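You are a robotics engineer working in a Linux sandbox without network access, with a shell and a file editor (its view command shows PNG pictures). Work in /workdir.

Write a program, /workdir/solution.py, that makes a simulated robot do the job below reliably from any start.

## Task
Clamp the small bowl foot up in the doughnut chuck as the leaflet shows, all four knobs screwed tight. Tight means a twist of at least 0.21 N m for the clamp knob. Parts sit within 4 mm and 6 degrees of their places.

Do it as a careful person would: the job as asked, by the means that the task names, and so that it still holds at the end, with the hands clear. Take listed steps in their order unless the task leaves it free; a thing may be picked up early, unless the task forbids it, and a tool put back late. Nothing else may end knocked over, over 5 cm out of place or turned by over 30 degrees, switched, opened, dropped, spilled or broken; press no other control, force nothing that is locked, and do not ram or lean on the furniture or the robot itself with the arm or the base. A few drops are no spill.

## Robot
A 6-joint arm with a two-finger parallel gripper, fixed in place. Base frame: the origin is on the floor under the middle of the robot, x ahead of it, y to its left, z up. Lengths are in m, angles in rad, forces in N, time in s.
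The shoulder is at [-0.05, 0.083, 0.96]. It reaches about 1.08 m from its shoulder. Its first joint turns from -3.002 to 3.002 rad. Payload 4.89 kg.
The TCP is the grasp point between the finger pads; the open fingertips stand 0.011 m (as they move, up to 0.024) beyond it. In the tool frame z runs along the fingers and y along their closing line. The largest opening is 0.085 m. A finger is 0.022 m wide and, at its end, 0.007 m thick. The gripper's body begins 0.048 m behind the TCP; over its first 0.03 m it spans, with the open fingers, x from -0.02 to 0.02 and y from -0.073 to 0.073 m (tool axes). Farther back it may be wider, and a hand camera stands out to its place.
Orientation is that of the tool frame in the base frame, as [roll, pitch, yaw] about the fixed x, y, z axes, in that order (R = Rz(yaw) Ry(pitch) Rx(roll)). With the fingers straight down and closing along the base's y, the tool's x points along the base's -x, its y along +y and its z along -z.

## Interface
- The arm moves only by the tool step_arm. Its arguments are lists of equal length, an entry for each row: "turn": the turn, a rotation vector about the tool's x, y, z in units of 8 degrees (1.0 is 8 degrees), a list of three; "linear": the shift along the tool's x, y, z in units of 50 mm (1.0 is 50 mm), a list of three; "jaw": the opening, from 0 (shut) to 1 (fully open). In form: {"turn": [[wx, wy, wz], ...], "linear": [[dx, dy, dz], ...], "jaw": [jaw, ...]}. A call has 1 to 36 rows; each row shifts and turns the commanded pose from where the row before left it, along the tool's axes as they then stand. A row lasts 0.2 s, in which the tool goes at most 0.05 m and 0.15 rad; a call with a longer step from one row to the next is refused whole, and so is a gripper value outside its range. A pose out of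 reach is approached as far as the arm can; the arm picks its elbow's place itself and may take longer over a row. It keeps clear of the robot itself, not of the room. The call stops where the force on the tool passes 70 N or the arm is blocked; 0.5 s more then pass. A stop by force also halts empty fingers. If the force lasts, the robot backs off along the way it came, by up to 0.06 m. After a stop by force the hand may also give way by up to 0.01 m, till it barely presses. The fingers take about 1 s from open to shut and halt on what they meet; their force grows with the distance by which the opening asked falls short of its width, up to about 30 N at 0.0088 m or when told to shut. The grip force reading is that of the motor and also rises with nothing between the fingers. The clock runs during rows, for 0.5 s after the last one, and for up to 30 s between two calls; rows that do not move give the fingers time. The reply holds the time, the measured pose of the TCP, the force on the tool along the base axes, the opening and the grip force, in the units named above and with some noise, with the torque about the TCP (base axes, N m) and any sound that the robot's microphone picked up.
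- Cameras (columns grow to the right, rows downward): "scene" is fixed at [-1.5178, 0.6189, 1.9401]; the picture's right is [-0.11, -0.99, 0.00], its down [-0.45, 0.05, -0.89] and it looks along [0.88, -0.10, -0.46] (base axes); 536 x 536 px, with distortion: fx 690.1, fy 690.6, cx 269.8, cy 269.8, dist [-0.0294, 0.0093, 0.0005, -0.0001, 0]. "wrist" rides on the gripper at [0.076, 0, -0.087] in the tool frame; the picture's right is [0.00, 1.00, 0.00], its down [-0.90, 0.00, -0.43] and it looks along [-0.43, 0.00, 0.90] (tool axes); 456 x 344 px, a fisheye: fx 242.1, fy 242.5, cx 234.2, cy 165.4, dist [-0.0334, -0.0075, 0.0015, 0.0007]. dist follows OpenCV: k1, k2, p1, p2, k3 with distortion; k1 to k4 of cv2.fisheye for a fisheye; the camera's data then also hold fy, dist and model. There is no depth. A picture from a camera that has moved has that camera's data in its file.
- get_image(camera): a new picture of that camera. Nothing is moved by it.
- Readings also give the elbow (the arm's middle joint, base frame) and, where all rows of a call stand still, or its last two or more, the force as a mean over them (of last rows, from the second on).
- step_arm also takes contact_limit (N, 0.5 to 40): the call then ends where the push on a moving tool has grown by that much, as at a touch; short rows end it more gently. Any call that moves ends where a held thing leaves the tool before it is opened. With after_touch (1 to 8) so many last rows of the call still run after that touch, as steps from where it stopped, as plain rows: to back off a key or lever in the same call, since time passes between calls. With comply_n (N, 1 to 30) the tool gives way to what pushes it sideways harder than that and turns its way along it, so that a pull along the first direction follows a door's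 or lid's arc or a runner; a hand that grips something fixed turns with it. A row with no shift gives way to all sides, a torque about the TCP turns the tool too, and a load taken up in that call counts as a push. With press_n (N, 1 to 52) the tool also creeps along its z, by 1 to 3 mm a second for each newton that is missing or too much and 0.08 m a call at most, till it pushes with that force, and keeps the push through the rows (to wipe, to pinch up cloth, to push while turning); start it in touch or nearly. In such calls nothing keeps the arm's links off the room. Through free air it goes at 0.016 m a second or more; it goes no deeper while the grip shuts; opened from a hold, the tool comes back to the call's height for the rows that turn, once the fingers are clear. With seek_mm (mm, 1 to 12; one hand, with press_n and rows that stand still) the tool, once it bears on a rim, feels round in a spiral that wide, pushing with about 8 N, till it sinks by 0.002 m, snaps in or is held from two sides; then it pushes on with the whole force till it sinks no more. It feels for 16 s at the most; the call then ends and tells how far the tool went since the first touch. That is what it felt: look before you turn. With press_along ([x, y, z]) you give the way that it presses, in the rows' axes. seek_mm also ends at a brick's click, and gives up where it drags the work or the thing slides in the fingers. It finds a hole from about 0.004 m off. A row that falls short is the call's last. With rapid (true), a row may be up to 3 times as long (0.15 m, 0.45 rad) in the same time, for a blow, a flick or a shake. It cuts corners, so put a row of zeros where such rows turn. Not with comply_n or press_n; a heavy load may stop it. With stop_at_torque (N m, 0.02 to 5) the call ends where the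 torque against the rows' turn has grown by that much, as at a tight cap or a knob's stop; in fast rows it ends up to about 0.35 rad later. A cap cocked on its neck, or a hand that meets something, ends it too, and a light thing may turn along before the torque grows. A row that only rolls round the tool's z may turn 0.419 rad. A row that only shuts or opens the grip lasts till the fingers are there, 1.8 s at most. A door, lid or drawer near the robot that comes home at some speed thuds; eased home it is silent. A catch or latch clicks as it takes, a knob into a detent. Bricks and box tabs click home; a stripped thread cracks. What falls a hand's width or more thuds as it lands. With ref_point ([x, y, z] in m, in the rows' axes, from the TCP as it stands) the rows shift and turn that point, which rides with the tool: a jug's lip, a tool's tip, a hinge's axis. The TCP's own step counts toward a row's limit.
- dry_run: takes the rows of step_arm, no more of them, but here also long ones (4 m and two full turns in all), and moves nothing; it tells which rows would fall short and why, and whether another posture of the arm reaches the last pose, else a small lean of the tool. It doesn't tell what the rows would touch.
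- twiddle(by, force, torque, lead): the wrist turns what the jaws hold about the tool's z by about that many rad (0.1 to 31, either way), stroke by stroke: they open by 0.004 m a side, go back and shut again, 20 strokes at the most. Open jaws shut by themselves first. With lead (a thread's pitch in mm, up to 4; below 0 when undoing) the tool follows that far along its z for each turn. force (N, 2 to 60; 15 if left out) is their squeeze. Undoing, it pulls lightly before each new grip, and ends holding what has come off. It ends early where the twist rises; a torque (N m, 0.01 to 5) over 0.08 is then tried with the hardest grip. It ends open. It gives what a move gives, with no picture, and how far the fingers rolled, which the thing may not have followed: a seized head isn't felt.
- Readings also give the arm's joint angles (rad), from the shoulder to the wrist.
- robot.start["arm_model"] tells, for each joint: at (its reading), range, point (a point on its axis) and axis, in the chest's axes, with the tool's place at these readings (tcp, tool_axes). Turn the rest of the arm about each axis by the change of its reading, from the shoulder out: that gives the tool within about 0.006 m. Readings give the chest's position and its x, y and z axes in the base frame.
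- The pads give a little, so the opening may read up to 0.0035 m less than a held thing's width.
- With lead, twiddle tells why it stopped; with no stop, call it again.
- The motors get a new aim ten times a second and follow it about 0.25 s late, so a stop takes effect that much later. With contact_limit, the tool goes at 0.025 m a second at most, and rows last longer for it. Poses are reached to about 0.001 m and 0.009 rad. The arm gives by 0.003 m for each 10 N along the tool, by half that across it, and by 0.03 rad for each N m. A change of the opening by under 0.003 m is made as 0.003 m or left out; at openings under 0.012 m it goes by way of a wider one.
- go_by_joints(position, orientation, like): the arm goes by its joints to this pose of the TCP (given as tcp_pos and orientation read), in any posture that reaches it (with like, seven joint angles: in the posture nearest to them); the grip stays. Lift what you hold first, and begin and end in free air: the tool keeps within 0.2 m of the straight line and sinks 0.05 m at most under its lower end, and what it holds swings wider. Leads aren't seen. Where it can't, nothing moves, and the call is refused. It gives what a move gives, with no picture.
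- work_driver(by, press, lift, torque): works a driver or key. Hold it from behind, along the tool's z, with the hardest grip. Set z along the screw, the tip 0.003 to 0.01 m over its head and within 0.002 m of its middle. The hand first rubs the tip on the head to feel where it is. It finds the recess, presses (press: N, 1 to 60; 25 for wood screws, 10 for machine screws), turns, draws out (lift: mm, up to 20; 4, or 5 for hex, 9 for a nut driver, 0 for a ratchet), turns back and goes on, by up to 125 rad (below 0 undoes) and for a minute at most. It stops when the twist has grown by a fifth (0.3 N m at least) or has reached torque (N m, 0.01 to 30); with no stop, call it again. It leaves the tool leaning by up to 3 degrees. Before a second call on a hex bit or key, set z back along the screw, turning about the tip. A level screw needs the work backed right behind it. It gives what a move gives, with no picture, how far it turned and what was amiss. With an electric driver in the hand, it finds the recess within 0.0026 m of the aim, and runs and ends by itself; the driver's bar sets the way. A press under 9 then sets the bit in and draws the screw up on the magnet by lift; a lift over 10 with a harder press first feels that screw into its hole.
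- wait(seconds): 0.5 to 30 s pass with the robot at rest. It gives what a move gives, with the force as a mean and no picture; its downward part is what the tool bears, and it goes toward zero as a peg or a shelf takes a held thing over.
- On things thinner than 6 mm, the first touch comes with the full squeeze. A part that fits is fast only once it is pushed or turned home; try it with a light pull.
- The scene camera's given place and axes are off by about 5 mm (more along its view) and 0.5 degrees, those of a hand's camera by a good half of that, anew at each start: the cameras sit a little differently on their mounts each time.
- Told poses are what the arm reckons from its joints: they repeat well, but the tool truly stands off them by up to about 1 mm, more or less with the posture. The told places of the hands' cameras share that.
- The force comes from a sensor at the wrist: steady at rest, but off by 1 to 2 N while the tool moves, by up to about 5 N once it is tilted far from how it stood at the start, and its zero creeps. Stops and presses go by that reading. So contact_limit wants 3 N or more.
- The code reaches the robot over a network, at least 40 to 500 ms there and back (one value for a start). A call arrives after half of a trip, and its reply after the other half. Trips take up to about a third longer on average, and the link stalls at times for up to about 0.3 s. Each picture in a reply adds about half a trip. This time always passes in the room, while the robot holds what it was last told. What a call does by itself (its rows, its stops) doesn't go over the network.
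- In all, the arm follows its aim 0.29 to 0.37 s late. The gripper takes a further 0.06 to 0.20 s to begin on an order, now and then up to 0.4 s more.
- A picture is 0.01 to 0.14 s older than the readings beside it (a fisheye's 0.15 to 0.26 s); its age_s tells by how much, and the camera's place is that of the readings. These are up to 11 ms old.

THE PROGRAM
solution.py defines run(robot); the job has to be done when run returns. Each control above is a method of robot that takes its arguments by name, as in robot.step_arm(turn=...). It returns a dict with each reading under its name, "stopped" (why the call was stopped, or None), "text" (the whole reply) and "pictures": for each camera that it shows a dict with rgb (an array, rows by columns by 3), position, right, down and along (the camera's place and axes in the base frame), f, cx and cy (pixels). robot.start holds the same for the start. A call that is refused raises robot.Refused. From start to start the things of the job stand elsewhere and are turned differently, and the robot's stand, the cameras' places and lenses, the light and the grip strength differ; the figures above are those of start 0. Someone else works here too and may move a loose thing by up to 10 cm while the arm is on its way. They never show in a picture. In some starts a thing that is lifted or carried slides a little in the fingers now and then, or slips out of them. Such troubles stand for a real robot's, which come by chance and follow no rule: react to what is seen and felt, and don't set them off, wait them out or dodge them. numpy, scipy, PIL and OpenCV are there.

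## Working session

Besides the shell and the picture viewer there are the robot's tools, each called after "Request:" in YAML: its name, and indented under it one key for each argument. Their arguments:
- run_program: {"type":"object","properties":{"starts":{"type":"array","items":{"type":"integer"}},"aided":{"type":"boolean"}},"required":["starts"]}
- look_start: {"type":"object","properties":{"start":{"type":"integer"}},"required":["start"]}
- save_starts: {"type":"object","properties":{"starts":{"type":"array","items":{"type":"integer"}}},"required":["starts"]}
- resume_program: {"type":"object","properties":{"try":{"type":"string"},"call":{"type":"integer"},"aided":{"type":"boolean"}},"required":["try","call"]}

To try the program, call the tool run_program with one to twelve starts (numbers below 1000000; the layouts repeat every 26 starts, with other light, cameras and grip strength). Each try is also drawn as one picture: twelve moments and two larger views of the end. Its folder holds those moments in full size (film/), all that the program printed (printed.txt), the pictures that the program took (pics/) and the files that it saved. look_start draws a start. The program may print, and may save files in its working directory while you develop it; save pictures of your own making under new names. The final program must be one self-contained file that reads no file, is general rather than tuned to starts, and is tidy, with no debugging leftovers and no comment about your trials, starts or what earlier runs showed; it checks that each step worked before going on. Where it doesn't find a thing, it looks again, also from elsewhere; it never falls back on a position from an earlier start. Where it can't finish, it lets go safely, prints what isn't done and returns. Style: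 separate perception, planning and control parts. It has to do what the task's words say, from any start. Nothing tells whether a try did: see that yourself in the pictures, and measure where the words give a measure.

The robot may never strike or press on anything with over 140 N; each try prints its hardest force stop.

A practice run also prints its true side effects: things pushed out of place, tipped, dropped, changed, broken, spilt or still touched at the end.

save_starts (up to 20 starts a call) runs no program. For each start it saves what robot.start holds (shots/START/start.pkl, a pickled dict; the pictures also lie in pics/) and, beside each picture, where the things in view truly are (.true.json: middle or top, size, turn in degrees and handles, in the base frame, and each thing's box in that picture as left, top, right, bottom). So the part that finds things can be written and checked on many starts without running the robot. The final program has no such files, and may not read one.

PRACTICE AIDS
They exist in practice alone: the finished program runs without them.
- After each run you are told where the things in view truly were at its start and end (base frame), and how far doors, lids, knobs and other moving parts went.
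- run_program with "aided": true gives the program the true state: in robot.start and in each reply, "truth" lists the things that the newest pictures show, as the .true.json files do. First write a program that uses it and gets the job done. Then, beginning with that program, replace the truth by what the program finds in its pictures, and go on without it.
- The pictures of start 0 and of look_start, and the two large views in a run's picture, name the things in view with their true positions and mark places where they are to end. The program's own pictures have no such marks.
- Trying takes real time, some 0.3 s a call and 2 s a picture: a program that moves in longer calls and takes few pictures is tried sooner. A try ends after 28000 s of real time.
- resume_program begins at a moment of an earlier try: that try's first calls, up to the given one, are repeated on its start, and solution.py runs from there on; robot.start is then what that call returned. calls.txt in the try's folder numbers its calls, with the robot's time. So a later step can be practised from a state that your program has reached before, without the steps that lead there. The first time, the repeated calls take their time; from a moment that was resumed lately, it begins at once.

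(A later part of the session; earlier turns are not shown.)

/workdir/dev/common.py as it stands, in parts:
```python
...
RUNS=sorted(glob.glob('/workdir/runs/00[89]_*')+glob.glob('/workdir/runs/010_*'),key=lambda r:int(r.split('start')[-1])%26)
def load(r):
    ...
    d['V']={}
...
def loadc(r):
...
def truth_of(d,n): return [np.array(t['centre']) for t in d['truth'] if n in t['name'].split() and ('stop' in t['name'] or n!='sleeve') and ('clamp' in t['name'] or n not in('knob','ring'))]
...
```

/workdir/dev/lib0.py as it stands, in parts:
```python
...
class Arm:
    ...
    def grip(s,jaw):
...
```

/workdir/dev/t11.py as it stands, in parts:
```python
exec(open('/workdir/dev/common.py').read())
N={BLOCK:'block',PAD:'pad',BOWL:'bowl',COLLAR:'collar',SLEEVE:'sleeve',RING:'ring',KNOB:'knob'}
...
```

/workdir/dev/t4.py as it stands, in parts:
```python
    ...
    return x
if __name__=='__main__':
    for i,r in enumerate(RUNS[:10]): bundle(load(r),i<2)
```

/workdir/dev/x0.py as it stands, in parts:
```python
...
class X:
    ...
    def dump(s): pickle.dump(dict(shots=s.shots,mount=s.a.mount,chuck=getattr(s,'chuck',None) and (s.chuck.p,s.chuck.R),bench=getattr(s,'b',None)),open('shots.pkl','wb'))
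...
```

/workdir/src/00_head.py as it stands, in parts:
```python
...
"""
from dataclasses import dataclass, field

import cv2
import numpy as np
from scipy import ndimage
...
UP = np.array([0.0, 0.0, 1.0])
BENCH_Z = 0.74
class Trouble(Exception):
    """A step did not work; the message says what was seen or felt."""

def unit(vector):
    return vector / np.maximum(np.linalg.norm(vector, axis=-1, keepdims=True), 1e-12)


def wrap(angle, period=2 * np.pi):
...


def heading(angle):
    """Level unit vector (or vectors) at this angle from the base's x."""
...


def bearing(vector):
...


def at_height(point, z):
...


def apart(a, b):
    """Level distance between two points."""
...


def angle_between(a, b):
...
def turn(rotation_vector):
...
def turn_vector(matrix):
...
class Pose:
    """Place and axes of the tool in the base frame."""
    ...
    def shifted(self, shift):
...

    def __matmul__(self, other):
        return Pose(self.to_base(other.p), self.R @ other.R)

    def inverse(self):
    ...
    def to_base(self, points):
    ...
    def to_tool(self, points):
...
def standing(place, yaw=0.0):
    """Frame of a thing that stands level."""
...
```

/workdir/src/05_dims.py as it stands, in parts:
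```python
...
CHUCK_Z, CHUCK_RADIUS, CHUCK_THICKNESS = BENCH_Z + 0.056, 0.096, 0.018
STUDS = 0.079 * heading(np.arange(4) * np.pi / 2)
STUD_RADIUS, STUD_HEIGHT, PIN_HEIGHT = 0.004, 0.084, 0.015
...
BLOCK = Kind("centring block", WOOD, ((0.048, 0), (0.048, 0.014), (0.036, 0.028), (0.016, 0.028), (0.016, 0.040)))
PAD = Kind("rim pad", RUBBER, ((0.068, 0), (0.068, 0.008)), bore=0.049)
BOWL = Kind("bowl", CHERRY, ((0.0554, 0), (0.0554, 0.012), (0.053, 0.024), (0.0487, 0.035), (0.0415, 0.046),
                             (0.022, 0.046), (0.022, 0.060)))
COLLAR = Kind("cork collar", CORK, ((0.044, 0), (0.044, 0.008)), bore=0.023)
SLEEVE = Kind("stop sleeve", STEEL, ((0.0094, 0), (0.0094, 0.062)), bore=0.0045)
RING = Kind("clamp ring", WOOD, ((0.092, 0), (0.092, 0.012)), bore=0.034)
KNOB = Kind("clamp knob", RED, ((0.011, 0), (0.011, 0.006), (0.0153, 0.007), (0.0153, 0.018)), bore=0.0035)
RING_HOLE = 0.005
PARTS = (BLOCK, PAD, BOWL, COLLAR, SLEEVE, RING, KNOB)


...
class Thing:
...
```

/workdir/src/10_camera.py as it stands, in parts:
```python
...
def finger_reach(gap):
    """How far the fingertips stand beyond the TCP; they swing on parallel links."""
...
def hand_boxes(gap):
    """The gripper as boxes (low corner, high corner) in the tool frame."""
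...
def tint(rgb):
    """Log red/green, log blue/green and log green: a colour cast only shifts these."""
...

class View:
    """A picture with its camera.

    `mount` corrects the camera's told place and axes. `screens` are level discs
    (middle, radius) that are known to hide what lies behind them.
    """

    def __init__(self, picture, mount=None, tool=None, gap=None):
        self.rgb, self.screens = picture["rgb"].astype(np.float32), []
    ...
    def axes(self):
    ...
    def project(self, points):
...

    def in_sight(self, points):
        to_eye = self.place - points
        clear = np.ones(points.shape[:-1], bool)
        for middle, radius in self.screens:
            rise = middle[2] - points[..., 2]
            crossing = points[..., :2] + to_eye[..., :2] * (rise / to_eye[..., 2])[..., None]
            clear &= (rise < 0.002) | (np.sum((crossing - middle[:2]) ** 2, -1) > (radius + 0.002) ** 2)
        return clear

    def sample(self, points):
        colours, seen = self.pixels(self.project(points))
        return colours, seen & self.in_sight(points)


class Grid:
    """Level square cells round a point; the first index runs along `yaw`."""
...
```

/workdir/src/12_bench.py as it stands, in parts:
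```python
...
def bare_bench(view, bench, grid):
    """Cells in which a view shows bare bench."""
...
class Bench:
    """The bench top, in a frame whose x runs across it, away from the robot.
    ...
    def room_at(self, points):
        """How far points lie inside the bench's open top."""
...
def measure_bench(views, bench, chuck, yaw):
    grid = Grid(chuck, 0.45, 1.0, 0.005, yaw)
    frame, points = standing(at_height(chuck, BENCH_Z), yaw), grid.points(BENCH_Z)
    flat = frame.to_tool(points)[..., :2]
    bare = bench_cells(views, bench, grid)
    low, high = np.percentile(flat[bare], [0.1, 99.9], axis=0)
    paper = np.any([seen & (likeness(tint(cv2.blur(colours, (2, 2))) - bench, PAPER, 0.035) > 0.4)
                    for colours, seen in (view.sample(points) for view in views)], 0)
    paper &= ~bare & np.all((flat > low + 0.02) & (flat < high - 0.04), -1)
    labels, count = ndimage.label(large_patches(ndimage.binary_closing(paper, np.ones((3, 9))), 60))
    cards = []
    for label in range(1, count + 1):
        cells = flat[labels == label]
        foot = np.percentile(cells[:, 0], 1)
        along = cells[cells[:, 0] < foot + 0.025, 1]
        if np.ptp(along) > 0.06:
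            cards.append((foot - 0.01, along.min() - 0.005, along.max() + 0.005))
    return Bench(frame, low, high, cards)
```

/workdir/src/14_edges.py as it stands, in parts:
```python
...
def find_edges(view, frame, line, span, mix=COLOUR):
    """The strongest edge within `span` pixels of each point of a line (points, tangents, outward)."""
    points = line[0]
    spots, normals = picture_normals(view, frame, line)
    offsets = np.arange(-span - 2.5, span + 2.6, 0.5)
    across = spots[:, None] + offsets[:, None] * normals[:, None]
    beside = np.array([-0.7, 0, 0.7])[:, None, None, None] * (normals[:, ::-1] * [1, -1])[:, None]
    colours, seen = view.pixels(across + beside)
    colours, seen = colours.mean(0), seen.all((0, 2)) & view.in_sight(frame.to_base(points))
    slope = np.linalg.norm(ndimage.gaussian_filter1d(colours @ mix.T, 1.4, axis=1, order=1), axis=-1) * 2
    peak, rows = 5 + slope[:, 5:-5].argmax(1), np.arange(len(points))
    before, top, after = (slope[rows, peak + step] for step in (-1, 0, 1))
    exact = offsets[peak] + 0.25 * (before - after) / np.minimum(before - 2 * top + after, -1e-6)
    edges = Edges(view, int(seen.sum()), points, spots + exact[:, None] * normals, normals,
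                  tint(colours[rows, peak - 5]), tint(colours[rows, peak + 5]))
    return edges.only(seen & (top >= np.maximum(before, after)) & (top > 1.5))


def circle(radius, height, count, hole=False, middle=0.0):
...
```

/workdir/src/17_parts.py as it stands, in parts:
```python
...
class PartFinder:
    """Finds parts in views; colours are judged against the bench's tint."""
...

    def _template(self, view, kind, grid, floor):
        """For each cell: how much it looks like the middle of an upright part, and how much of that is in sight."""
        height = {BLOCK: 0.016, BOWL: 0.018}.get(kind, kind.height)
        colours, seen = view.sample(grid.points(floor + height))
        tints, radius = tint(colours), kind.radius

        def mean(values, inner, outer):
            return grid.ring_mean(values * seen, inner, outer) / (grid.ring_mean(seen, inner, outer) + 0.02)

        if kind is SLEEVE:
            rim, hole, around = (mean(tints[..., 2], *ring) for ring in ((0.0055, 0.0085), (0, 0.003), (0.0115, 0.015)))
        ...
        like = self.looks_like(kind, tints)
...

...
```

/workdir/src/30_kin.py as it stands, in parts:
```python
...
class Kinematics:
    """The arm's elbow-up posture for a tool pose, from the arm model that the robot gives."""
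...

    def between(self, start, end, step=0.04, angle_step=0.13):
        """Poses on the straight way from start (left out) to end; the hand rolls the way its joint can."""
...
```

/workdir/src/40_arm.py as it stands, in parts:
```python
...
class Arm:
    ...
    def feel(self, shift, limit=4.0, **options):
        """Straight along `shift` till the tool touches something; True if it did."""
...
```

View /workdir/view/a.png

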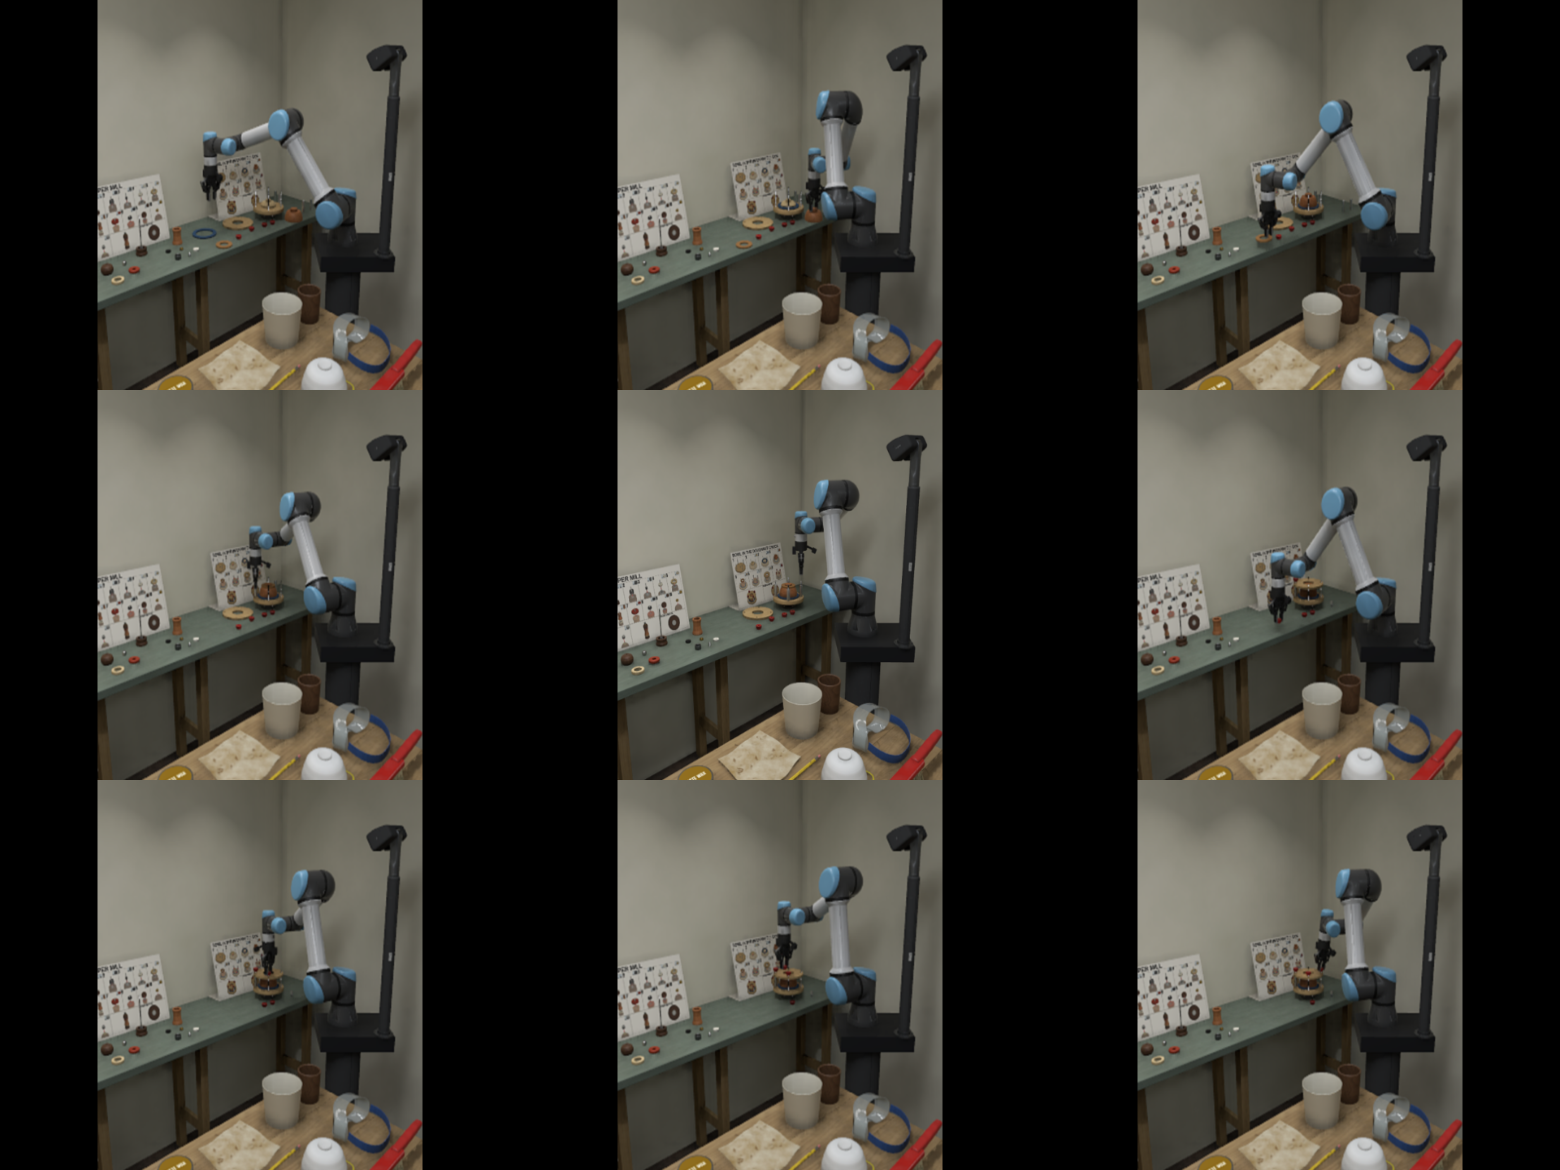

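```bash
cd /workdir; python3 - <<'E'
s=open('/workdir/src/12_bench.py').read()
i=s.index('    for label in range(1, count + 1):'); j=s.index('    return Bench(')
s=s[:i]+'''    for label in range(1, count + 1):
        patch = labels == label
        columns = np.flatnonzero(patch.any(0))
        nearest = flat[patch.argmax(0)[columns], columns]
        foot = np.percentile(nearest[:, 0], 30)
        along = nearest[nearest[:, 0] < foot + 0.02, 1]
        if np.ptp(along) > 0.06:
            cards.append((foot - 0.01, along.min() - 0.005, along.max() + 0.005))
'''+s[j:]
open('/workdir/src/12_bench.py','w').write(s)

s=open('/workdir/src/10_camera.py').read()
i=s.index('    def in_sight'); j=s.index('    def sample')
s=s[:i]+'''    def in_sight(self, points, eye=None):
        to_eye = (self.place if eye is None else eye) - points
        clear = np.ones(points.shape[:-1], bool)
        for middle, radius in self.screens:
            rise = middle[2] - points[..., 2]
            crossing = points[..., :2] + to_eye[..., :2] * (rise / to_eye[..., 2])[..., None]
            clear &= (rise < 0.002) | (np.sum((crossing - middle[:2]) ** 2, -1) > (radius + 0.002) ** 2)
        return clear

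    @cached_property
    def well_inside(self):
        return cv2.erode(self.usable, np.ones((25, 25))) > 0

    def shows_well(self, points, tool=None):
        """Which points this camera shows near by, from above and clear of the gripper, were the tool at `tool`."""
        motion = self.tool @ (tool or self.tool).inverse()
        eye = motion.to_tool(self.place)
        spots = np.clip(self.project(motion.to_base(points)), 0, np.array(self.usable.shape[::-1]) - 1).astype(int)
        distance = np.linalg.norm(eye - points, axis=-1)
        return (self.well_inside[spots[:, 1], spots[:, 0]] & (distance < 0.42)
                & (eye[2] - points[:, 2] > 0.72 * distance) & self.in_sight(points, eye))

'''+s[j:]
open('/workdir/src/10_camera.py','w').write(s)
s=open('/workdir/src/00_head.py').read()
s=s.replace("from dataclasses import dataclass, field\n","from dataclasses import dataclass\nfrom functools import cached_property, lru_cache\nfrom itertools import product\n")
s=s.replace('''def unit(vector)''','''class Slipped(Trouble):
    """The part that was held is no longer in the fingers."""


def unit(vector)''')
open('/workdir/src/00_head.py','w').write(s)
s=open('/workdir/src/05_dims.py').read()
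s=s.replace('''PARTS = (BLOCK, PAD, BOWL, COLLAR, SLEEVE, RING, KNOB)
''','''
# The leaflet's order, and for each part the places of its underside in the chuck's frame.
SEATS = {BLOCK: [0 * UP], PAD: [0 * UP], BOWL: [0.008 * UP], COLLAR: [0.054 * UP], SLEEVE: list(STUDS),
         RING: [0.062 * UP], KNOB: list(STUDS + 0.074 * UP)}
PARTS = tuple(SEATS)
''')
s+='''
    def surface(self):
        """Points about 8 mm apart on the part's outside."""
        profile = np.array(self.kind.profile)
        steps = np.r_[0, np.cumsum(np.linalg.norm(np.diff(profile, axis=0), axis=1))]
        marks = np.union1d(steps, np.arange(0, steps[-1], 0.012))
        rings = zip(np.interp(marks, steps, profile[:, 0]), np.interp(marks, steps, profile[:, 1]))
        return self.frame.to_base(np.concatenate([circle(radius, height, max(8, int(radius * 700)))[0]
                                                  for radius, height in rings]))
'''
open('/workdir/src/05_dims.py','w').write(s)
s=open('/workdir/src/30_kin.py').read()
i=s.index('    def between')
s=s[:i]+'''    def between(self, start, end, step=0.028):
        """Poses from start (left out) straight to end, eased in and out; the hand rolls the way its joint can."""
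        swing = self.swing(start)
        first = swing + wrap(start.yaw - swing)
        swing += wrap(self.swing(end) - swing)
        spin = swing + wrap(end.yaw - swing) - first
        tilt = turn_vector((turn(UP * spin) @ start.R).T @ end.R)
        count = int(np.ceil(max(np.linalg.norm(end.p - start.p) / step, (abs(spin) + np.linalg.norm(tilt)) / 0.09, 1)))
        return [Pose(start.p + part * (end.p - start.p), turn(UP * spin * part) @ start.R @ turn(tilt * part))
                for part in (1 - np.cos(np.arange(1, count + 1) / count * np.pi)) / 2]

    def through(self, corners, step=0.028):
        """Poses from the first of these corners (left out) through the others."""
        return [pose for start, end in zip(corners, corners[1:]) if not end.near(start, 0.0002, 0.001)
                for pose in self.between(start, end, step)]
'''
open('/workdir/src/30_kin.py','w').write(s)
s=open('/workdir/src/00_head.py').read()
s=s.replace('''    def __matmul__''','''    def near(self, other, distance, angle):
        return np.linalg.norm(self.p - other.p) < distance and np.trace(self.R.T @ other.R) > 1 + 2 * np.cos(angle)

    def __matmul__''')
open('/workdir/src/00_head.py','w').write(s)
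E
cat > src/20_scene.py <<'E'


class Scene:
    """What is known of the bench: the chuck, the parts seated on it, the loose parts, and other clutter."""

    def __init__(self, finder, bench, chuck):
        self.finder, self.bench, self.chuck = finder, bench, chuck
        self.seated, self.loose, self.clutter = [], [], []

    def screens(self):
        discs = [(self.chuck.p, CHUCK_RADIUS), (self.chuck.p - CHUCK_THICKNESS * UP, CHUCK_RADIUS)]
        return discs + [(thing.frame.to_base(height * UP), radius) for thing in self.seated
                        for radius, height in thing.kind.profile if radius > 0.02]

    def free_seats(self, kind):
        seats = self.chuck.to_base(SEATS[kind])
        return [seat for seat in seats
                if all(apart(seat, thing.frame.p) > 0.02 for thing in self.seated if thing.kind is kind)]

    def loose_of(self, kind):
        return [thing for thing in self.loose if thing.kind is kind]

    def missing(self):
        return [kind for kind in PARTS if len(self.loose_of(kind)) < len(self.free_seats(kind))]

    def open_top(self, points):
        return self.bench.room_at(points) > 0

    def update(self, views, middle, reach):
        """Forgets the loose parts that these views show to be gone, and notes those that they show."""
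        self.loose = [thing for thing in self.loose if not any(self.finder.is_gone(view, thing) for view in views)]
        for kind in PARTS:
            if self.free_seats(kind):
                for match in self.finder.upright(views, kind, middle, reach, self.bench.yaw, self.open_top):
                    self.note(match.thing)

    def note(self, thing):
        same = [known for known in self.loose_of(thing.kind)
                if np.linalg.norm(known.middle - thing.middle) < 1.5 * thing.kind.radius]
        if same:
            same[0].frame = thing.frame
        else:
            self.loose.append(thing)

    def note_clutter(self, views):
        """Whatever else stands on the bench, as (middle, radius, height) of a cylinder round it."""
        grid = Grid(self.chuck.p, 0.35, 1.0, 0.003, self.bench.yaw)
        points = grid.points(BENCH_Z)
        covered = np.any([view.sample(points)[1] for view in views], 0) & (self.bench.room_at(points) > 0.012)
        covered &= ~np.any([bare_bench(view, self.finder.bench, grid) for view in views], 0)
        known = [(self.chuck.p, CHUCK_RADIUS + 0.02)] + [(thing.middle, thing.kind.radius) for thing in self.loose]
        for middle, radius in known:
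            covered &= np.linalg.norm((points - middle)[..., :2], axis=-1) > radius + 0.018
        labels, count = ndimage.label(ndimage.binary_opening(covered))
        self.clutter = []
        for label in range(1, count + 1):
            middle, radius = cv2.minEnclosingCircle(points[labels == label][:, :2].astype(np.float32))
            if 0.006 < radius < 0.08:
                self.clutter.append((at_height(middle, BENCH_Z), radius + 0.004, min(5 * radius, 0.16)))
E
python3 - <<'E'
s=open('/workdir/src/17_parts.py').read()
s=s.replace('''    def _template(self''','''    def is_gone(self, view, thing):
        """Whether a view shows nothing but even, bare bench where a part was."""
        points = np.concatenate([thing.surface(), thing.frame.to_base([[0, 0, thing.kind.height]] * 4)])
        colours, seen = view.sample(points)
        if seen.mean() < 0.5 or np.linalg.norm(view.place - thing.middle) > 0.45:
            return False
        shade = tint(colours[seen]) - self.bench
        if thing.kind is SLEEVE:
            return seen.all() and np.ptp(shade[:, 2]) < 0.3 and np.linalg.norm(shade[:, :2].mean(0)) < 0.05
        return np.mean(np.linalg.norm(shade[:, :2], axis=1) < 0.1) > 0.6

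    def _template(self''')
open('/workdir/src/17_parts.py','w').write(s)
E
cat > src/32_space.py <<'E'


@lru_cache
def hand_points(gap):
    """Points on the hand in the tool frame, the margin to keep round each, and which lie behind the pads."""
    points = []
    for low, high in [*hand_boxes(gap), np.array([(-0.039, -0.043, -0.15), (0.039, 0.043, -0.082)])]:
        spacing = 0.008 if high[2] > -0.01 else 0.016
        marks = [np.linspace(a, b, int(np.ceil((b - a) / spacing - 0.01)) + 1) for a, b in zip(low, high)]
        box = np.array(list(product(*marks)))
        points.append(box[np.any((box == low) | (box == high), axis=1)])
    points = np.concatenate(points)
    behind = points[:, 2] < finger_reach(gap) - 0.037
    camera = np.array([[0.079, 0, -0.098], [0.055, 0, -0.125]])
    return np.concatenate([points, camera]), np.r_[behind * 0.003, 0.03, 0.026], np.r_[behind, True, True]


def cylinders_of(thing, margin):
    """Rows of (middle, axis, radius, half height, bore) that cover a part."""
    rows, kind = [], thing.kind
    for (below, low), (above, high) in zip(kind.profile, kind.profile[1:]):
        cuts = np.linspace(0, 1, int(abs(above - below) / 0.005) + 2) if high > low else []
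        for first, last in zip(cuts, cuts[1:]):
            radius = max(below + first * (above - below), below + last * (above - below))
            middle = thing.frame.to_base(UP * (low + (first + last) / 2 * (high - low)))
            bore = kind.bore - margin if kind.bore > 0.01 else -1.0
            rows.append([*middle, *thing.frame.R[:, 2], radius + margin, (last - first) * (high - low) / 2 + margin, bore])
    return rows


def post(foot, radius, height):
    return [*(foot + UP * height / 2), *UP, radius, height / 2, -1.0]


def cylinder_distance(points, cylinders):
    middles, axes, (radius, half, bore) = cylinders[:, :3], cylinders[:, 3:6], cylinders[:, 6:].T
    along = points @ axes.T - np.sum(middles * axes, 1)
    square = np.sum(points ** 2, 1)[:, None] - 2 * points @ middles.T + np.sum(middles ** 2, 1)
    out = np.sqrt(np.maximum(square - along ** 2, 0))
    out, along = np.maximum(out - radius, bore - out), np.abs(along) - half
    return np.min(np.hypot(np.maximum(out, 0), np.maximum(along, 0)) + np.minimum(np.maximum(out, along), 0), axis=1)


class Space:
    """What the arm has to keep clear of."""

    CARD_HEIGHT, CARD_LEAN = 0.31, np.radians(22)

    def __init__(self, kinematics, bench, chuck, seated=(), loose=(), clutter=()):
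        self.kinematics, self.bench = kinematics, bench
        rows = [post(chuck.p - UP * (CHUCK_THICKNESS + 0.001), CHUCK_RADIUS + 0.001, CHUCK_THICKNESS + 0.001),
                post(at_height(chuck.p, BENCH_Z), 0.045, CHUCK_Z - BENCH_Z), post(chuck.p, 0.005, PIN_HEIGHT)]
        rows += [post(foot, STUD_RADIUS + 0.001, STUD_HEIGHT) for foot in chuck.to_base(STUDS)]
        rows += [row for thing in seated for row in cylinders_of(thing, 0.0005)]
        rows += [row for thing in loose for row in cylinders_of(thing, 0.002)]
        self.cylinders = np.array(rows + [post(*piece) for piece in clutter])

    def distance(self, points):
        """From each point to the nearest obstacle, the bench top aside."""
        x, y, z = self.bench.frame.to_tool(points).T
        (_, right), (back, left) = self.bench.low, self.bench.high
        distances = [cylinder_distance(points, self.cylinders), back - x, y - right, left + 0.1 - y]
        for foot, right, left in self.bench.cards:
            face = (foot - x) * np.cos(self.CARD_LEAN) + z * np.sin(self.CARD_LEAN)
            beyond = np.stack([face, np.maximum(right - y, y - left), z - self.CARD_HEIGHT])
            distances.append(np.linalg.norm(np.maximum(beyond, 0), axis=0) + np.minimum(beyond.max(0), 0) - 0.003)
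        return np.min(distances, 0)

    def room(self, pose, gap, load=None, target=None):
        """Least clearance of arm, hand and load (points in the tool frame); -1 where the pose is out of reach.

        `target` (cylinders) is a part that only the finger pads may come near.
        """
        balls = self.kinematics.balls(pose)
        if balls is None:
            return -1.0
        points, margins, behind = hand_points(round(gap, 3))
        points = pose.to_base(points)
        room = np.inf if target is None else np.min(cylinder_distance(points[behind], target) - margins[behind]) + 0.006
        points, margins = np.concatenate([points, balls[0]]), np.r_[margins, balls[1]]
        above = np.min(points[:, 2] - margins) - BENCH_Z
        if above < 0.001:
            return above - 0.001
        if load is not None:
            room = min(room, self.distance(pose.to_base(load)).min())
        return min(room, np.min(self.distance(points) - margins))

    def least_room(self, poses, gap, enough, **options):
        """Least room over some poses; it stops counting once that is under `enough`."""
        room = np.inf
        for pose in poses:
            room = min(room, self.room(pose, gap, **options))
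            if room < enough:
                break
        return room

    def route(self, start, end, gap, load=None):
        """Corners of a clear way from one pose to another, level above the loose parts."""
        if end.near(start, 0.012, 0.1):
            return [start, end]
        hanging = np.concatenate([hand_points(round(gap, 3))[0], np.zeros((0, 3)) if load is None else load])
        lowest = BENCH_Z + 0.085 - min(np.min(hanging @ pose.R[2]) for pose in (start, end))
        level = max(start.p[2], end.p[2], lowest)
        home = self.bench.frame.to_base([-0.08, 0.05, 0])
        ends = [(pose, self.room(pose, gap, load)) for pose in (start, end)]

        def corners(rise, first, last, steep):
            def over(pose, part):
                return Pose(at_height(pose.p + part * (home - pose.p), level + rise), pose.R)
            return [start] + [over(start, 0)] * steep + [over(start, first), over(end, last)] + [over(end, 0)] * steep + [end]

        def clear(pose, margin):
            needed = min([margin] + [room - 0.002 + 0.08 * np.linalg.norm(pose.p - near.p) for near, room in ends])
            return self.room(pose, gap, load) > needed

        ways = [corners(*choice) for choice in product((0, 0.04, 0.09, 0.16), (0, 0.3, 0.6, 1), (0, 0.3, 0.6, 1), (1, 0))]
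        ways.sort(key=lambda way: np.linalg.norm(np.diff([pose.p for pose in way], axis=0), axis=1).sum() - 0.2 * len(way))
        for margin, way in product((0.02, 0.006), ways):
            if all(clear(pose, margin) for pose in self.kinematics.through(way, 0.02)):
                return way
        raise Trouble("no clear way for the arm")
E
cat > src/34_plan.py <<'E'


@dataclass(frozen=True)
class Hold:
    """How a part is held and seated; heights are measured from its underside."""
    width: float        # gap between the fingers on it
    tips: float         # height that the fingertips go down to
    offset: float = 0.0     # from its axis to the middle of the wall that is gripped
    lean: float = 0.0       # most that the hand may lean while seating it
    drop: float = 0.0       # left for it to fall, where the inner finger meets the part below
    spare: float = 0.012    # by which the fingers open to let go
    along: float = 0.0      # where the fingertips go on its axis when it lies on its side


HOLDS = {BLOCK: Hold(0.032, 0.030, lean=0.45),
         PAD: Hold(0.019, 0.003, offset=0.0575, drop=0.019, spare=0.007),
         BOWL: Hold(0.044, 0.048, lean=0.45),
         COLLAR: Hold(0.023, 0.003, offset=0.0325, drop=0.011, spare=0.007),
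         SLEEVE: Hold(0.019, 0.040, lean=1.0, along=0.036),
         RING: Hold(0.060, 0.003, offset=0.0625, spare=0.0045),
         KNOB: Hold(0.0315, 0.004, along=0.0105)}
SPINS = np.arange(24) * np.pi / 12
LEANS = np.radians([0, 12, 24, 35, 45, 54])
TIGHT, ROOMY = 0.0015, 0.010


def flipped(thing):
    """The frame of the same body, seen as standing on its other end."""
    return thing.frame @ Pose(UP * thing.kind.height, np.diag([1.0, -1.0, -1.0]))


def grips(thing, lean):
    """Tool poses that close on a part, leaning by so much; each with the frame that the part is then held by."""
    kind, hold = thing.kind, HOLDS[thing.kind]
    reach, sink = finger_reach(hold.width), 0.011 * np.sin(lean)

    def tips_at(point, yaw, swing, aside=0.0):
        hand = Pose.hand(point, yaw, swing)
        return hand.shifted(-hand.R @ [aside, 0, reach])

    if abs(np.cos(thing.tilt)) < 0.7:
        for frame in [thing.frame, flipped(thing)] if kind is SLEEVE else [thing.frame] * (kind is KNOB):
            point = frame.to_base(UP * hold.along) + UP * max(-0.003, 0.002 + sink - kind.radius)
            for way in (1, -1):
                yield tips_at(point, bearing(-way * frame.R[:, 2]), way * lean), frame
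        return
    upright = thing.tilt < np.pi / 2
    base = thing.frame if upright else flipped(thing)
    tips = hold.tips if upright or kind is not KNOB else 0.002
    for yaw, way, side in product(SPINS, (1, -1) if lean else (1,), (1, -1) if hold.offset else (0,)):
        aside = way * 0.006 * min(lean / 0.6, 1)
        point = side * hold.offset * heading(yaw + np.pi / 2) + UP * (tips + sink - abs(aside) * np.sin(lean))
        yield base @ tips_at(point, yaw, way * lean, aside), thing.frame if kind in (BLOCK, BOWL, KNOB) else base


@dataclass
class Pick:
    """A way to take a part: from `hover` to `grip`, then through the `exits`; `goals` are frames it may go to."""
    thing: Thing
    frame: Pose
    hover: Pose
    grip: Pose
    exits: list
    goals: list
    seats_it: bool
    cost: float

    @property
    def gap(self):
        return HOLDS[self.thing.kind].width + 0.016


class Planner:
    """Chooses grips, places to put things, and places to look from."""

    def __init__(self, kinematics, scene):
        self.kinematics, self.scene = kinematics, scene
        self.failed = []

    def space(self, without=None):
        scene = self.scene
        return Space(self.kinematics, scene.bench, scene.chuck, scene.seated,
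                     [thing for thing in scene.loose if thing is not without], scene.clutter)

    def space_at_step(self, kind, without):
        """The space as it will be when the parts before this kind are seated."""
        scene, earlier = self.scene, PARTS[:PARTS.index(kind)]
        seated = [Thing(other, standing(seat)) for other in earlier for seat in scene.free_seats(other)]
        loose = [thing for thing in scene.loose if thing.kind not in earlier and thing is not without]
        return Space(self.kinematics, scene.bench, scene.chuck, scene.seated + seated, loose, scene.clutter)

    def seat_frames(self, kind):
        seats, yaw = self.scene.free_seats(kind), bearing(self.scene.chuck.R[:, 0])
        return [standing(seat, yaw + spin) for seat in seats for spin in (SPINS[::6] if kind is RING else SPINS)]

    @staticmethod
    def entry(kind, goal):
        """How far above a goal a part is brought before it is lowered by feel."""
        on_chuck = goal.p[2] > CHUCK_Z - 0.005
        return CHUCK_Z + STUD_HEIGHT + 0.008 - goal.p[2] if on_chuck else 0.03

    def best_goal(self, space, kind, held, goals, first_will_do=False):
        """Of the frames that a held part may go to, the one with room and with the hand least turned."""
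        hold, in_hand = HOLDS[kind], held.inverse()
        awkwardness = [0.002 * abs(wrap((goal @ in_hand).yaw - self.scene.bench.yaw)) for goal in goals]
        best, best_score = None, -np.inf
        for index in np.argsort(awkwardness):
            if ROOMY - awkwardness[index] <= best_score:
                break
            goal, tool = goals[index], goals[index] @ in_hand
            if tool.R[2, 2] > -0.5:
                continue
            low = hold.drop + 0.005 if hold.offset and goal.p[2] > CHUCK_Z - 0.005 else 0.0
            poses = [tool.shifted(UP * rise) for rise in np.linspace(low, self.entry(kind, goal), 5)]
            room = space.least_room(poses, hold.width + hold.spare, TIGHT)
            if room >= TIGHT and min(room, ROOMY) - awkwardness[index] > best_score:
                best, best_score = goal, min(room, ROOMY) - awkwardness[index]
                if first_will_do:
                    break
        return best

    def ways_out(self, space, thing):
        """Shifts (a little up, aside) after which a part can be lifted freely, the shortest first."""
        points, away = thing.surface(), bearing(thing.middle - self.scene.chuck.p)
        needed = min(space.distance(points).min() - 0.001, 0.004)
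        ways = []
        for slide, swerve, lift in product((0, 0.02, 0.04, 0.07), (0, 0.7, -0.7), (0.02, 0.012, 0.005)):
            if len(ways) == 3 or not slide and (swerve or lift < 0.02):
                continue
            corners = np.cumsum([0 * UP, lift * UP, slide * heading(away + swerve), (0.07 - lift) * UP], axis=0)
            shifts = [start + part * (end - start) for start, end in zip(corners, corners[1:])
                      for part in np.linspace(0, 1, 7)[1:]]
            if all(space.distance(points + shift).min() > needed for shift in shifts):
                ways.append(corners[1:])
        return ways

    def pick_with(self, space, thing, grip, frame, ways):
        """The pick that uses this grip, without goals as yet; None where the hand has no room."""
        width, target = HOLDS[thing.kind].width, np.array(cylinders_of(thing, 0.0))
        backing = [grip.shifted(-back * grip.R[:, 2]) for back in (0, 0.015, 0.035, 0.07)]
        room = space.least_room(backing, width + 0.016, TIGHT, target=target)
        for way in ways if room >= TIGHT else ():
            exits = [grip.shifted(shift) for shift in way]
            if space.least_room([grip] + exits, width, TIGHT) >= TIGHT:
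                eye = backing[-1].to_base([0.076, 0, -0.087])
                hidden = 1 - np.mean(in_sight(thing.surface(), eye, self.scene.screens()))
                cost = (0.002 * abs(wrap(grip.yaw - self.scene.bench.yaw)) - min(room, ROOMY) + 0.01 * hidden
                        + 0.02 * angle_between(grip.R[:, 2], -UP) ** 2
                        + 0.008 * sum(grip.near(failed, 0.03, 0.4) for failed in self.failed))
                return Pick(thing, frame, backing[-1], grip, exits, [], False, cost)
        return None

    def plan(self, space, thing, leans, goals, seats_it):
        """The best pick of a part after which it can be put at one of the goals."""
        ways, best = self.ways_out(space, thing), None
        for lean in leans if ways else ():
            picks = [self.pick_with(space, thing, grip, frame, ways) for grip, frame in grips(thing, lean)]
            for pick in sorted(filter(None, picks), key=lambda pick: pick.cost)[:6]:
                if best and pick.cost >= best.cost:
                    break
                if self.best_goal(space, thing.kind, pick.grip.inverse() @ pick.frame, goals, first_will_do=True):
                    best, pick.goals, pick.seats_it = pick, goals, seats_it
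            if best and best.cost < 0.02 * (lean + 0.2) ** 2 - 0.6 * ROOMY:
                break
        return best

    def plan_seating(self, thing, space=None):
        """A pick after which the part can go straight onto the chuck."""
        kind = thing.kind
        if thing.tilt > np.pi / 4 and kind in (BLOCK, BOWL, KNOB):
            return None
        leans = LEANS[3:] if abs(np.cos(thing.tilt)) < 0.7 else LEANS[LEANS <= HOLDS[kind].lean]
        return self.plan(space or self.space(thing), thing, leans, self.seat_frames(kind), True)

    def plan_shift(self, thing):
        """A pick that brings a part to a free spot, upright or at least a quarter turn nearer to that."""
        kind, space = thing.kind, self.space(thing)
        tipped = thing.tilt > np.pi / 4 and (kind is KNOB or abs(np.cos(thing.tilt)) < 0.7)
        for spot in self.free_spots(space, kind, thing.middle, thing):
            frame = standing(spot)
            if tipped and thing.tilt > 0.75 * np.pi:
                frame = Pose(spot + UP * (kind.radius - 0.001), turn([0, np.pi / 2, 0]))
            goals = [Pose(frame.p, turn(UP * spin) @ frame.R) for spin in SPINS]
            pick = self.plan(space, thing, LEANS[3:] if tipped else LEANS, goals, False)
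            if pick:
                return pick
        return None

    def free_spots(self, space, kind, near, without=None, count=3):
        """A few places on the bench where a part stands free and can be taken for seating."""
        grid = Grid(self.scene.chuck.p, 0.3, 0.7, 0.015, self.scene.bench.yaw)
        points = grid.points(BENCH_Z).reshape(-1, 3)
        later = self.space_at_step(kind, without)
        around = np.min([where.distance(points + UP * z) for where in (space, later) for z in (0.005, 0.045)], 0)
        around, edge = around - kind.radius, self.scene.bench.room_at(points) - kind.radius
        score = (np.minimum(around, 0.05) + 0.5 * np.minimum(edge, 0.08) - 0.08 * np.linalg.norm(points - near, axis=1)
                 - np.maximum(np.linalg.norm(points - self.kinematics.shoulder, axis=1) - 0.85, 0))
        score[(around < 0.008) | (edge < 0.015)] = -np.inf
        for _ in range(15):
            spot = points[score.argmax()]
            if score.max() == -np.inf or count == 0:
                return
            score[np.linalg.norm(points - spot, axis=1) < 0.05] = -np.inf
            if self.plan(later, Thing(kind, standing(spot)), LEANS[:1], self.seat_frames(kind), True):
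                count -= 1
                yield spot

    def within_reach(self, space, pose, gap):
        """The pose, drawn toward the bench's front and the chuck till the arm has room there."""
        pull = at_height(self.scene.bench.frame.to_base([-0.2, 0, 0]), pose.p[2]) - pose.p
        for part in np.linspace(0, 1, 21):
            if space.room(pose.shifted(part * pull), gap) > 0.015:
                return pose.shifted(part * pull)
        raise Trouble("no room for the arm to look from")

    def viewpoint(self, camera, points, weights, height=1.0):
        """The free pose from which a camera like this view's shows most of these points."""
        space, bench = self.space(), self.scene.bench
        focus = points[weights.argmax()]
        places = Grid(focus, 0.16, 0.24, 0.08, bench.yaw).points(height).reshape(-1, 3)
        places = places[bench.frame.to_tool(places)[:, 0] < 0.13]
        choices = product(places, (0, 0.8, -0.8, 1.6, -1.6), (0, 0.3))
        poses = [Pose.hand(place, bench.yaw + yaw, lean) for place, yaw, lean in choices]
        gains = np.array([weights @ camera.shows_well(points, pose) * (1 - 0.04 * abs(wrap(pose.yaw - bench.yaw)))
                          for pose in poses])
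        for index in np.argsort(-gains):
            if gains[index] > 0 and space.room(poses[index], camera.gap) > 0.02:
                return poses[index]
        return None
E
python3 - <<'E'
s=open('/workdir/src/10_camera.py').read()
i=s.index('    def in_sight'); j=s.index('    @cached_property')
s=s[:i]+s[j:]
s=s.replace('''class View:''','''def in_sight(points, eye, screens):
    """Which points are not hidden from the eye by any of these level discs (middle, radius)."""
    to_eye, clear = eye - points, np.ones(points.shape[:-1], bool)
    for middle, radius in screens:
        rise = middle[2] - points[..., 2]
        crossing = points[..., :2] + to_eye[..., :2] * (rise / to_eye[..., 2])[..., None]
        clear &= (rise < 0.002) | (np.sum((crossing - middle[:2]) ** 2, -1) > (radius + 0.002) ** 2)
    return clear


class View:''')
s=s.replace('self.in_sight(points, eye)','in_sight(points, eye, self.screens)').replace('self.in_sight(points)','in_sight(points, self.place, self.screens)')
open('/workdir/src/10_camera.py','w').write(s)
s=open('/workdir/src/14_edges.py').read()
s=s.replace("view.in_sight(frame.to_base(points))","in_sight(frame.to_base(points), view.place, view.screens)")
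open('/workdir/src/14_edges.py','w').write(s)
E
cat >> dev/common.py <<'E'
NAMES={BLOCK:'block',PAD:'pad',BOWL:'bowl',COLLAR:'collar',SLEEVE:'sleeve',RING:'ring',KNOB:'knob'}
KIN=Kinematics(pickle.load(open('/workdir/shots/0/start.pkl','rb')))
def scene_of(d,truth=True):
    b=d['bench']; V=[d['V'][k] for k in ('s0','s1','s2','s3','s4')]
    S=Scene(PartFinder(b),measure_bench(V+[d['V']['first']],b,d['frame'].p,d['yaw']),d['frame'])
    for v in V: v.screens=S.screens()
    S.update(V,S.bench.frame.to_base([.03,.18,0]),(.25,.6))
    for k in PARTS:
        for t in truth_of(d,NAMES[k]):
            if all(apart(t,q.middle)>.01 for q in S.loose_of(k)): S.loose.append(Thing(k,standing(at_height(t,.74))))
    S.note_clutter(V); return S
E
cat > dev/p1.py <<'E'
exec(open('/workdir/dev/common.py').read())
import copy
try: SC=pickle.load(open('/workdir/dev/scenes.pkl','rb'))
except FileNotFoundError:
    SC=[]
    for r in RUNS:
        S=scene_of(loadc(r)); SC.append(dict(b=S.finder.bench,bench=(S.bench.frame.p,S.bench.frame.R,S.bench.low,S.bench.high,S.bench.cards),chuck=(S.chuck.p,S.chuck.R),loose=[(PARTS.index(t.kind),t.frame.p,t.frame.R) for t in S.loose],clutter=S.clutter))
        print(r[-2:],np.round(S.bench.cards,2).tolist(),[(*np.round(S.bench.frame.to_tool(c[0])[:2],2).tolist(),round(c[1],3)) for c in S.clutter if S.bench.frame.to_tool(c[0])[1]<.68])
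    pickle.dump(SC,open('/workdir/dev/scenes.pkl','wb'))
def mk(i):
    c=SC[i]; B=c['bench']; S=Scene(PartFinder(c['b']),Bench(Pose(B[0],B[1]),*B[2:]),Pose(*c['chuck'])); S.clutter=c['clutter']
    S.loose=[Thing(PARTS[k],Pose(p,R)) for k,p,R in c['loose']]; return S
def lean(p): return round(np.degrees(angle_between(p.R[:,2],-UP)))
def simulate(S):
    P=Planner(KIN,S); log=[]; pose=Pose.hand(at_height(S.chuck.p,1.0),S.bench.yaw)
    def do(pk):
        nonlocal pose
        k=pk.thing.kind; P.space().route(pose,pk.hover,pk.gap); S.loose.remove(pk.thing); held=pk.grip.inverse()@pk.frame
        g=P.best_goal(P.space(),k,held,pk.goals); end=(g@held.inverse()).shifted(UP*P.entry(k,g))
        P.space().route(pk.exits[-1],end,HOLDS[k].width,Thing(k,held).surface()); pose=end
        (S.seated if pk.seats_it else S.loose).append(Thing(k,g))
        sl=apart(pk.exits[-1].p,pk.grip.p)
        if lean(pk.grip) or sl>0 or not pk.seats_it: log.append('%s%s%d%s'%(NAMES[k],'' if pk.seats_it else '>',lean(pk.grip),'/s%d'%(sl*1000+.5) if sl>0 else ''))
    for t in list(S.loose):
        if t.kind in(KNOB,SLEEVE) and apart(t.middle,S.chuck.p)<.2 and not P.plan_seating(t,P.space_at_step(t.kind,t)):
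            pk=P.plan_shift(t)
            if pk: log.append('early'); do(pk)
            else: log.append('noearly')
    for k in PARTS:
        n=0
        while S.free_seats(k):
            n+=1
            c=[p for p in (P.plan_seating(t) for t in S.loose_of(k)) if p] or [p for p in (P.plan_shift(t) for t in S.loose_of(k)) if p]
            if not c or n>9: log.append('STUCK %s %s'%(NAMES[k],[np.round(S.bench.frame.to_tool(t.middle)[:2],3).tolist() for t in S.loose_of(k)])); break
            do(min(c,key=lambda p:p.cost))
    return log
if __name__=='__main__':
  for i in [int(a) for a in sys.argv[1:]] or range(26):
    t0=time.time()
    try: log=simulate(mk(i))
    except Trouble as e: log=['TROUBLE',str(e)]
    print(i,'%.0fs'%(time.time()-t0),' '.join(log),flush=True)
E
export OMP_NUM_THREADS=1 OPENBLAS_NUM_THREADS=1; time python3 dev/p1.py
```

```text
26 [[0.13, -0.17, 0.26], [0.14, 0.63, 0.96]] [(-0.11, 0.68, 0.012), (-0.08, 0.62, 0.021), (-0.02, 0.67, 0.018), (0.07, 0.64, 0.047), (0.24, -0.19, 0.028)]
27 [[0.13, -0.17, 0.26], [0.14, 0.63, 0.96]] [(-0.18, -0.28, 0.021), (-0.12, 0.68, 0.012), (-0.09, 0.62, 0.02), (-0.03, 0.67, 0.018), (0.07, 0.65, 0.047), (0.23, -0.19, 0.026)]
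28 [[0.13, -0.2, 0.23], [0.15, 0.63, 0.96]] [(-0.11, 0.68, 0.012), (-0.08, 0.62, 0.02), (-0.02, 0.67, 0.017), (0.08, 0.65, 0.047), (0.23, -0.22, 0.034)]
29 [[0.13, -0.17, 0.26], [0.14, 0.63, 0.96]] [(-0.12, 0.68, 0.012), (-0.08, 0.62, 0.02), (-0.02, 0.67, 0.017), (0.07, 0.65, 0.047), (0.23, -0.19, 0.027)]
30 [[0.13, -0.17, 0.26], [0.14, 0.63, 0.96]] [(-0.12, 0.68, 0.012), (-0.08, 0.62, 0.02), (-0.02, 0.67, 0.018), (0.07, 0.65, 0.049), (0.21, -0.23, 0.018), (0.23, -0.19, 0.028)]
31 [[0.14, -0.16, 0.27], [0.14, 0.63, 0.96]] [(-0.08, 0.62, 0.021), (-0.02, 0.67, 0.017), (0.07, 0.65, 0.047), (0.23, -0.18, 0.03)]
32 [[0.13, -0.17, 0.26], [0.15, 0.63, 0.96]] [(-0.11, 0.68, 0.012), (-0.08, 0.62, 0.021), (-0.02, 0.67, 0.018), (0.08, 0.65, 0.048), (0.25, -0.19, 0.013)]
33 [[0.13, -0.11, 0.32], [0.14, 0.63, 0.96]] [(-0.12, 0.68, 0.012), (-0.09, 0.62, 0.021), (-0.02, 0.67, 0.018), (0.07, 0.65, 0.048), (0.24, -0.13, 0.022)]
34 [[0.13, 0.63, 0.96], [0.13, -0.17, 0.26]] [(-0.12, 0.68, 0.012), (-0.09, 0.62, 0.02), (-0.03, 0.67, 0.018), (0.07, 0.67, 0.072), (0.21, -0.18, 0.015), (0.24, -0.19, 0.018)]
t9 [[0.14, -0.17, 0.26], [0.14, 0.63, 0.97]] [(-0.12, 0.68, 0.012), (-0.09, 0.62, 0.02), (-0.03, 0.67, 0.018), (0.07, 0.65, 0.049), (0.23, -0.19, 0.022)]
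36 [[0.13, -0.16, 0.26], [0.14, 0.63, 0.96]] [(-0.12, 0.68, 0.012), (-0.09, 0.62, 0.02), (-0.02, 0.67, 0.018), (0.08, 0.67, 0.078), (0.23, -0.19, 0.025)]
37 [[0.14, -0.17, 0.26], [0.14, 0.63, 0.96]] [(-0.11, 0.68, 0.012), (-0.08, 0.62, 0.019), (-0.02, 0.67, 0.017), (0.07, 0.65, 0.048), (0.24, -0.21, 0.028)]
38 [[0.14, -0.17, 0.27], [0.14, 0.63, 0.96]] [(-0.12, 0.68, 0.011), (-0.09, 0.62, 0.02), (-0.03, 0.67, 0.017), (0.07, 0.65, 0.049), (0.24, -0.2, 0.019)]
39 [[0.14, -0.1, 0.33], [0.15, 0.63, 0.96]] [(-0.08, 0.62, 0.019), (-0.02, 0.67, 0.017), (0.07, 0.65, 0.048), (0.25, -0.11, 0.016)]
40 [[0.14, -0.18, 0.26], [0.13, 0.63, 0.96]] [(-0.12, 0.68, 0.01), (-0.09, 0.62, 0.02), (-0.03, 0.67, 0.018), (0.07, 0.65, 0.049), (0.23, -0.2, 0.028), (0.24, -0.22, 0.013)]
41 [[0.13, -0.17, 0.26], [0.15, 0.63, 0.96]] [(-0.18, -0.36, 0.012), (-0.18, -0.14, 0.015), (-0.08, 0.62, 0.02), (-0.02, 0.67, 0.018), (0.09, 0.67, 0.074), (0.21, -0.35, 0.016), (0.23, -0.2, 0.037), (0.23, -0.36, 0.013)]
16 [[0.14, -0.19, 0.25], [0.14, 0.63, 0.96]] [(-0.12, 0.68, 0.012), (-0.08, 0.62, 0.02), (-0.02, 0.67, 0.018), (0.07, 0.65, 0.048), (0.23, -0.22, 0.031), (0.23, -0.36, 0.027)]
43 [[0.14, -0.18, 0.26], [0.14, 0.64, 0.96]] [(-0.11, 0.68, 0.012), (-0.08, 0.62, 0.021), (-0.02, 0.67, 0.018), (0.08, 0.67, 0.074), (0.23, -0.2, 0.029)]
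44 [[0.14, 0.64, 0.96], [0.14, -0.16, 0.26]] [(-0.12, 0.68, 0.012), (-0.09, 0.62, 0.02), (-0.03, 0.67, 0.018), (0.06, 0.65, 0.047), (0.23, -0.19, 0.024)]
45 [[0.13, -0.17, 0.26], [0.14, 0.63, 0.96]] [(-0.09, 0.62, 0.021), (-0.03, 0.67, 0.017), (0.07, 0.65, 0.048), (0.23, -0.19, 0.026)]
46 [[0.14, -0.17, 0.26], [0.14, 0.63, 0.96]] [(-0.12, 0.68, 0.012), (-0.09, 0.62, 0.018), (-0.02, 0.67, 0.017), (0.07, 0.65, 0.047), (0.22, -0.18, 0.013), (0.24, -0.19, 0.02)]
47 [[0.13, -0.17, 0.26], [0.14, 0.64, 0.96]] [(-0.12, 0.68, 0.012), (-0.09, 0.62, 0.019), (-0.02, 0.67, 0.017), (0.07, 0.65, 0.047), (0.08, -0.36, 0.033), (0.11, -0.33, 0.012), (0.23, -0.2, 0.033)]
48 [[0.14, -0.16, 0.28], [0.15, 0.63, 0.96]] [(-0.18, -0.15, 0.015), (-0.08, 0.62, 0.019), (-0.02, 0.67, 0.017), (0.07, 0.65, 0.047), (0.23, -0.18, 0.031)]
49 [[0.14, -0.13, 0.3], [0.14, 0.63, 0.96]] [(-0.11, 0.68, 0.012), (-0.08, 0.62, 0.019), (-0.02, 0.67, 0.018), (0.07, 0.65, 0.048), (0.24, -0.16, 0.023)]
50 [[0.14, -0.18, 0.26], [0.15, 0.63, 0.96]] [(-0.11, 0.68, 0.012), (-0.08, 0.62, 0.019), (-0.02, 0.67, 0.017), (0.07, 0.65, 0.048), (0.24, -0.21, 0.027)]
51 [[0.13, -0.2, 0.26], [0.14, 0.63, 0.96]] [(-0.12, 0.68, 0.012), (-0.08, 0.62, 0.02), (-0.02, 0.67, 0.018), (0.07, 0.65, 0.048), (0.25, -0.21, 0.01)]
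0 10s early knob>12/s20 STUCK pad [[0.095, 0.43]] bowl0/s20 sleeve12 sleeve35
1 9s STUCK pad [[0.152, 0.485]] sleeve12 sleeve12 sleeve24
2 11s STUCK pad [[0.073, 0.489]] STUCK bowl [[-0.108, -0.098]] ring0/s40
3 10s STUCK pad [[0.128, 0.422]] sleeve24 sleeve24 ring0/s20
4 11s early knob>12 STUCK pad [[0.064, 0.49]] sleeve35
5 12s STUCK pad [[0.112, 0.466]] sleeve12 sleeve35
6 14s early knob>12 STUCK pad [[0.075, 0.501]] sleeve24
7 11s early knob>0 block0/s20 STUCK pad [[0.044, 0.361]] sleeve12 sleeve12 sleeve24 ring0/s40
8 11s block12 STUCK pad [[0.069, 0.396]] sleeve12 sleeve24 ring0/s40
9 14s noearly block24 STUCK pad [[0.11, 0.465]] sleeve12 STUCK sleeve [[0.105, -0.029]] ring0/s20
10 11s noearly STUCK pad [[0.103, 0.475]] sleeve12 sleeve24 STUCK sleeve [[0.062, -0.088]]
11 10s early knob>24/s20 STUCK pad [[0.113, 0.478]] sleeve12 ring0/s20 knob>12
12 11s block12 STUCK pad [[0.161, 0.414]] bowl0/s20 sleeve12
13 12s block12 STUCK pad [[0.066, 0.454]] sleeve24 ring0/s20
14 11s STUCK pad [[0.125, 0.427]] sleeve12 sleeve24
15 10s block>35 STUCK pad [[0.069, 0.461]] sleeve12 sleeve24 sleeve24 ring0/s20
16 13s early knob>24/s20 noearly block24 STUCK pad [[0.061, 0.475]] sleeve12 sleeve12 STUCK knob [[0.108, -0.063]]
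17 8s block>35 STUCK pad [[0.132, 0.424]] sleeve12 sleeve24 sleeve24
18 12s STUCK pad [[0.108, 0.448]] sleeve12 STUCK sleeve [[0.175, -0.191]] ring0/s40
19 12s early knob>12 STUCK pad [[0.116, 0.492]] sleeve24 sleeve12 ring0/s40
20 13s early knob>12 STUCK pad [[0.093, 0.462]] sleeve12 STUCK sleeve [[-0.034, -0.383]]
21 13s early knob>0 STUCK pad [[0.03, 0.494]] bowl12 sleeve12 sleeve24
22 12s early knob>0 STUCK pad [[0.06, 0.456]]
23 12s STUCK pad [[0.136, 0.448]] sleeve12 sleeve12
24 13s STUCK pad [[0.071, 0.418]] sleeve12 sleeve12 sleeve24 ring0/s40
25 9s block>35 STUCK pad [[0.144, 0.373]] sleeve12 sleeve12 ring0/s40
real	6m42.879s
user	6m40.804s
sys	0m2.805s
```

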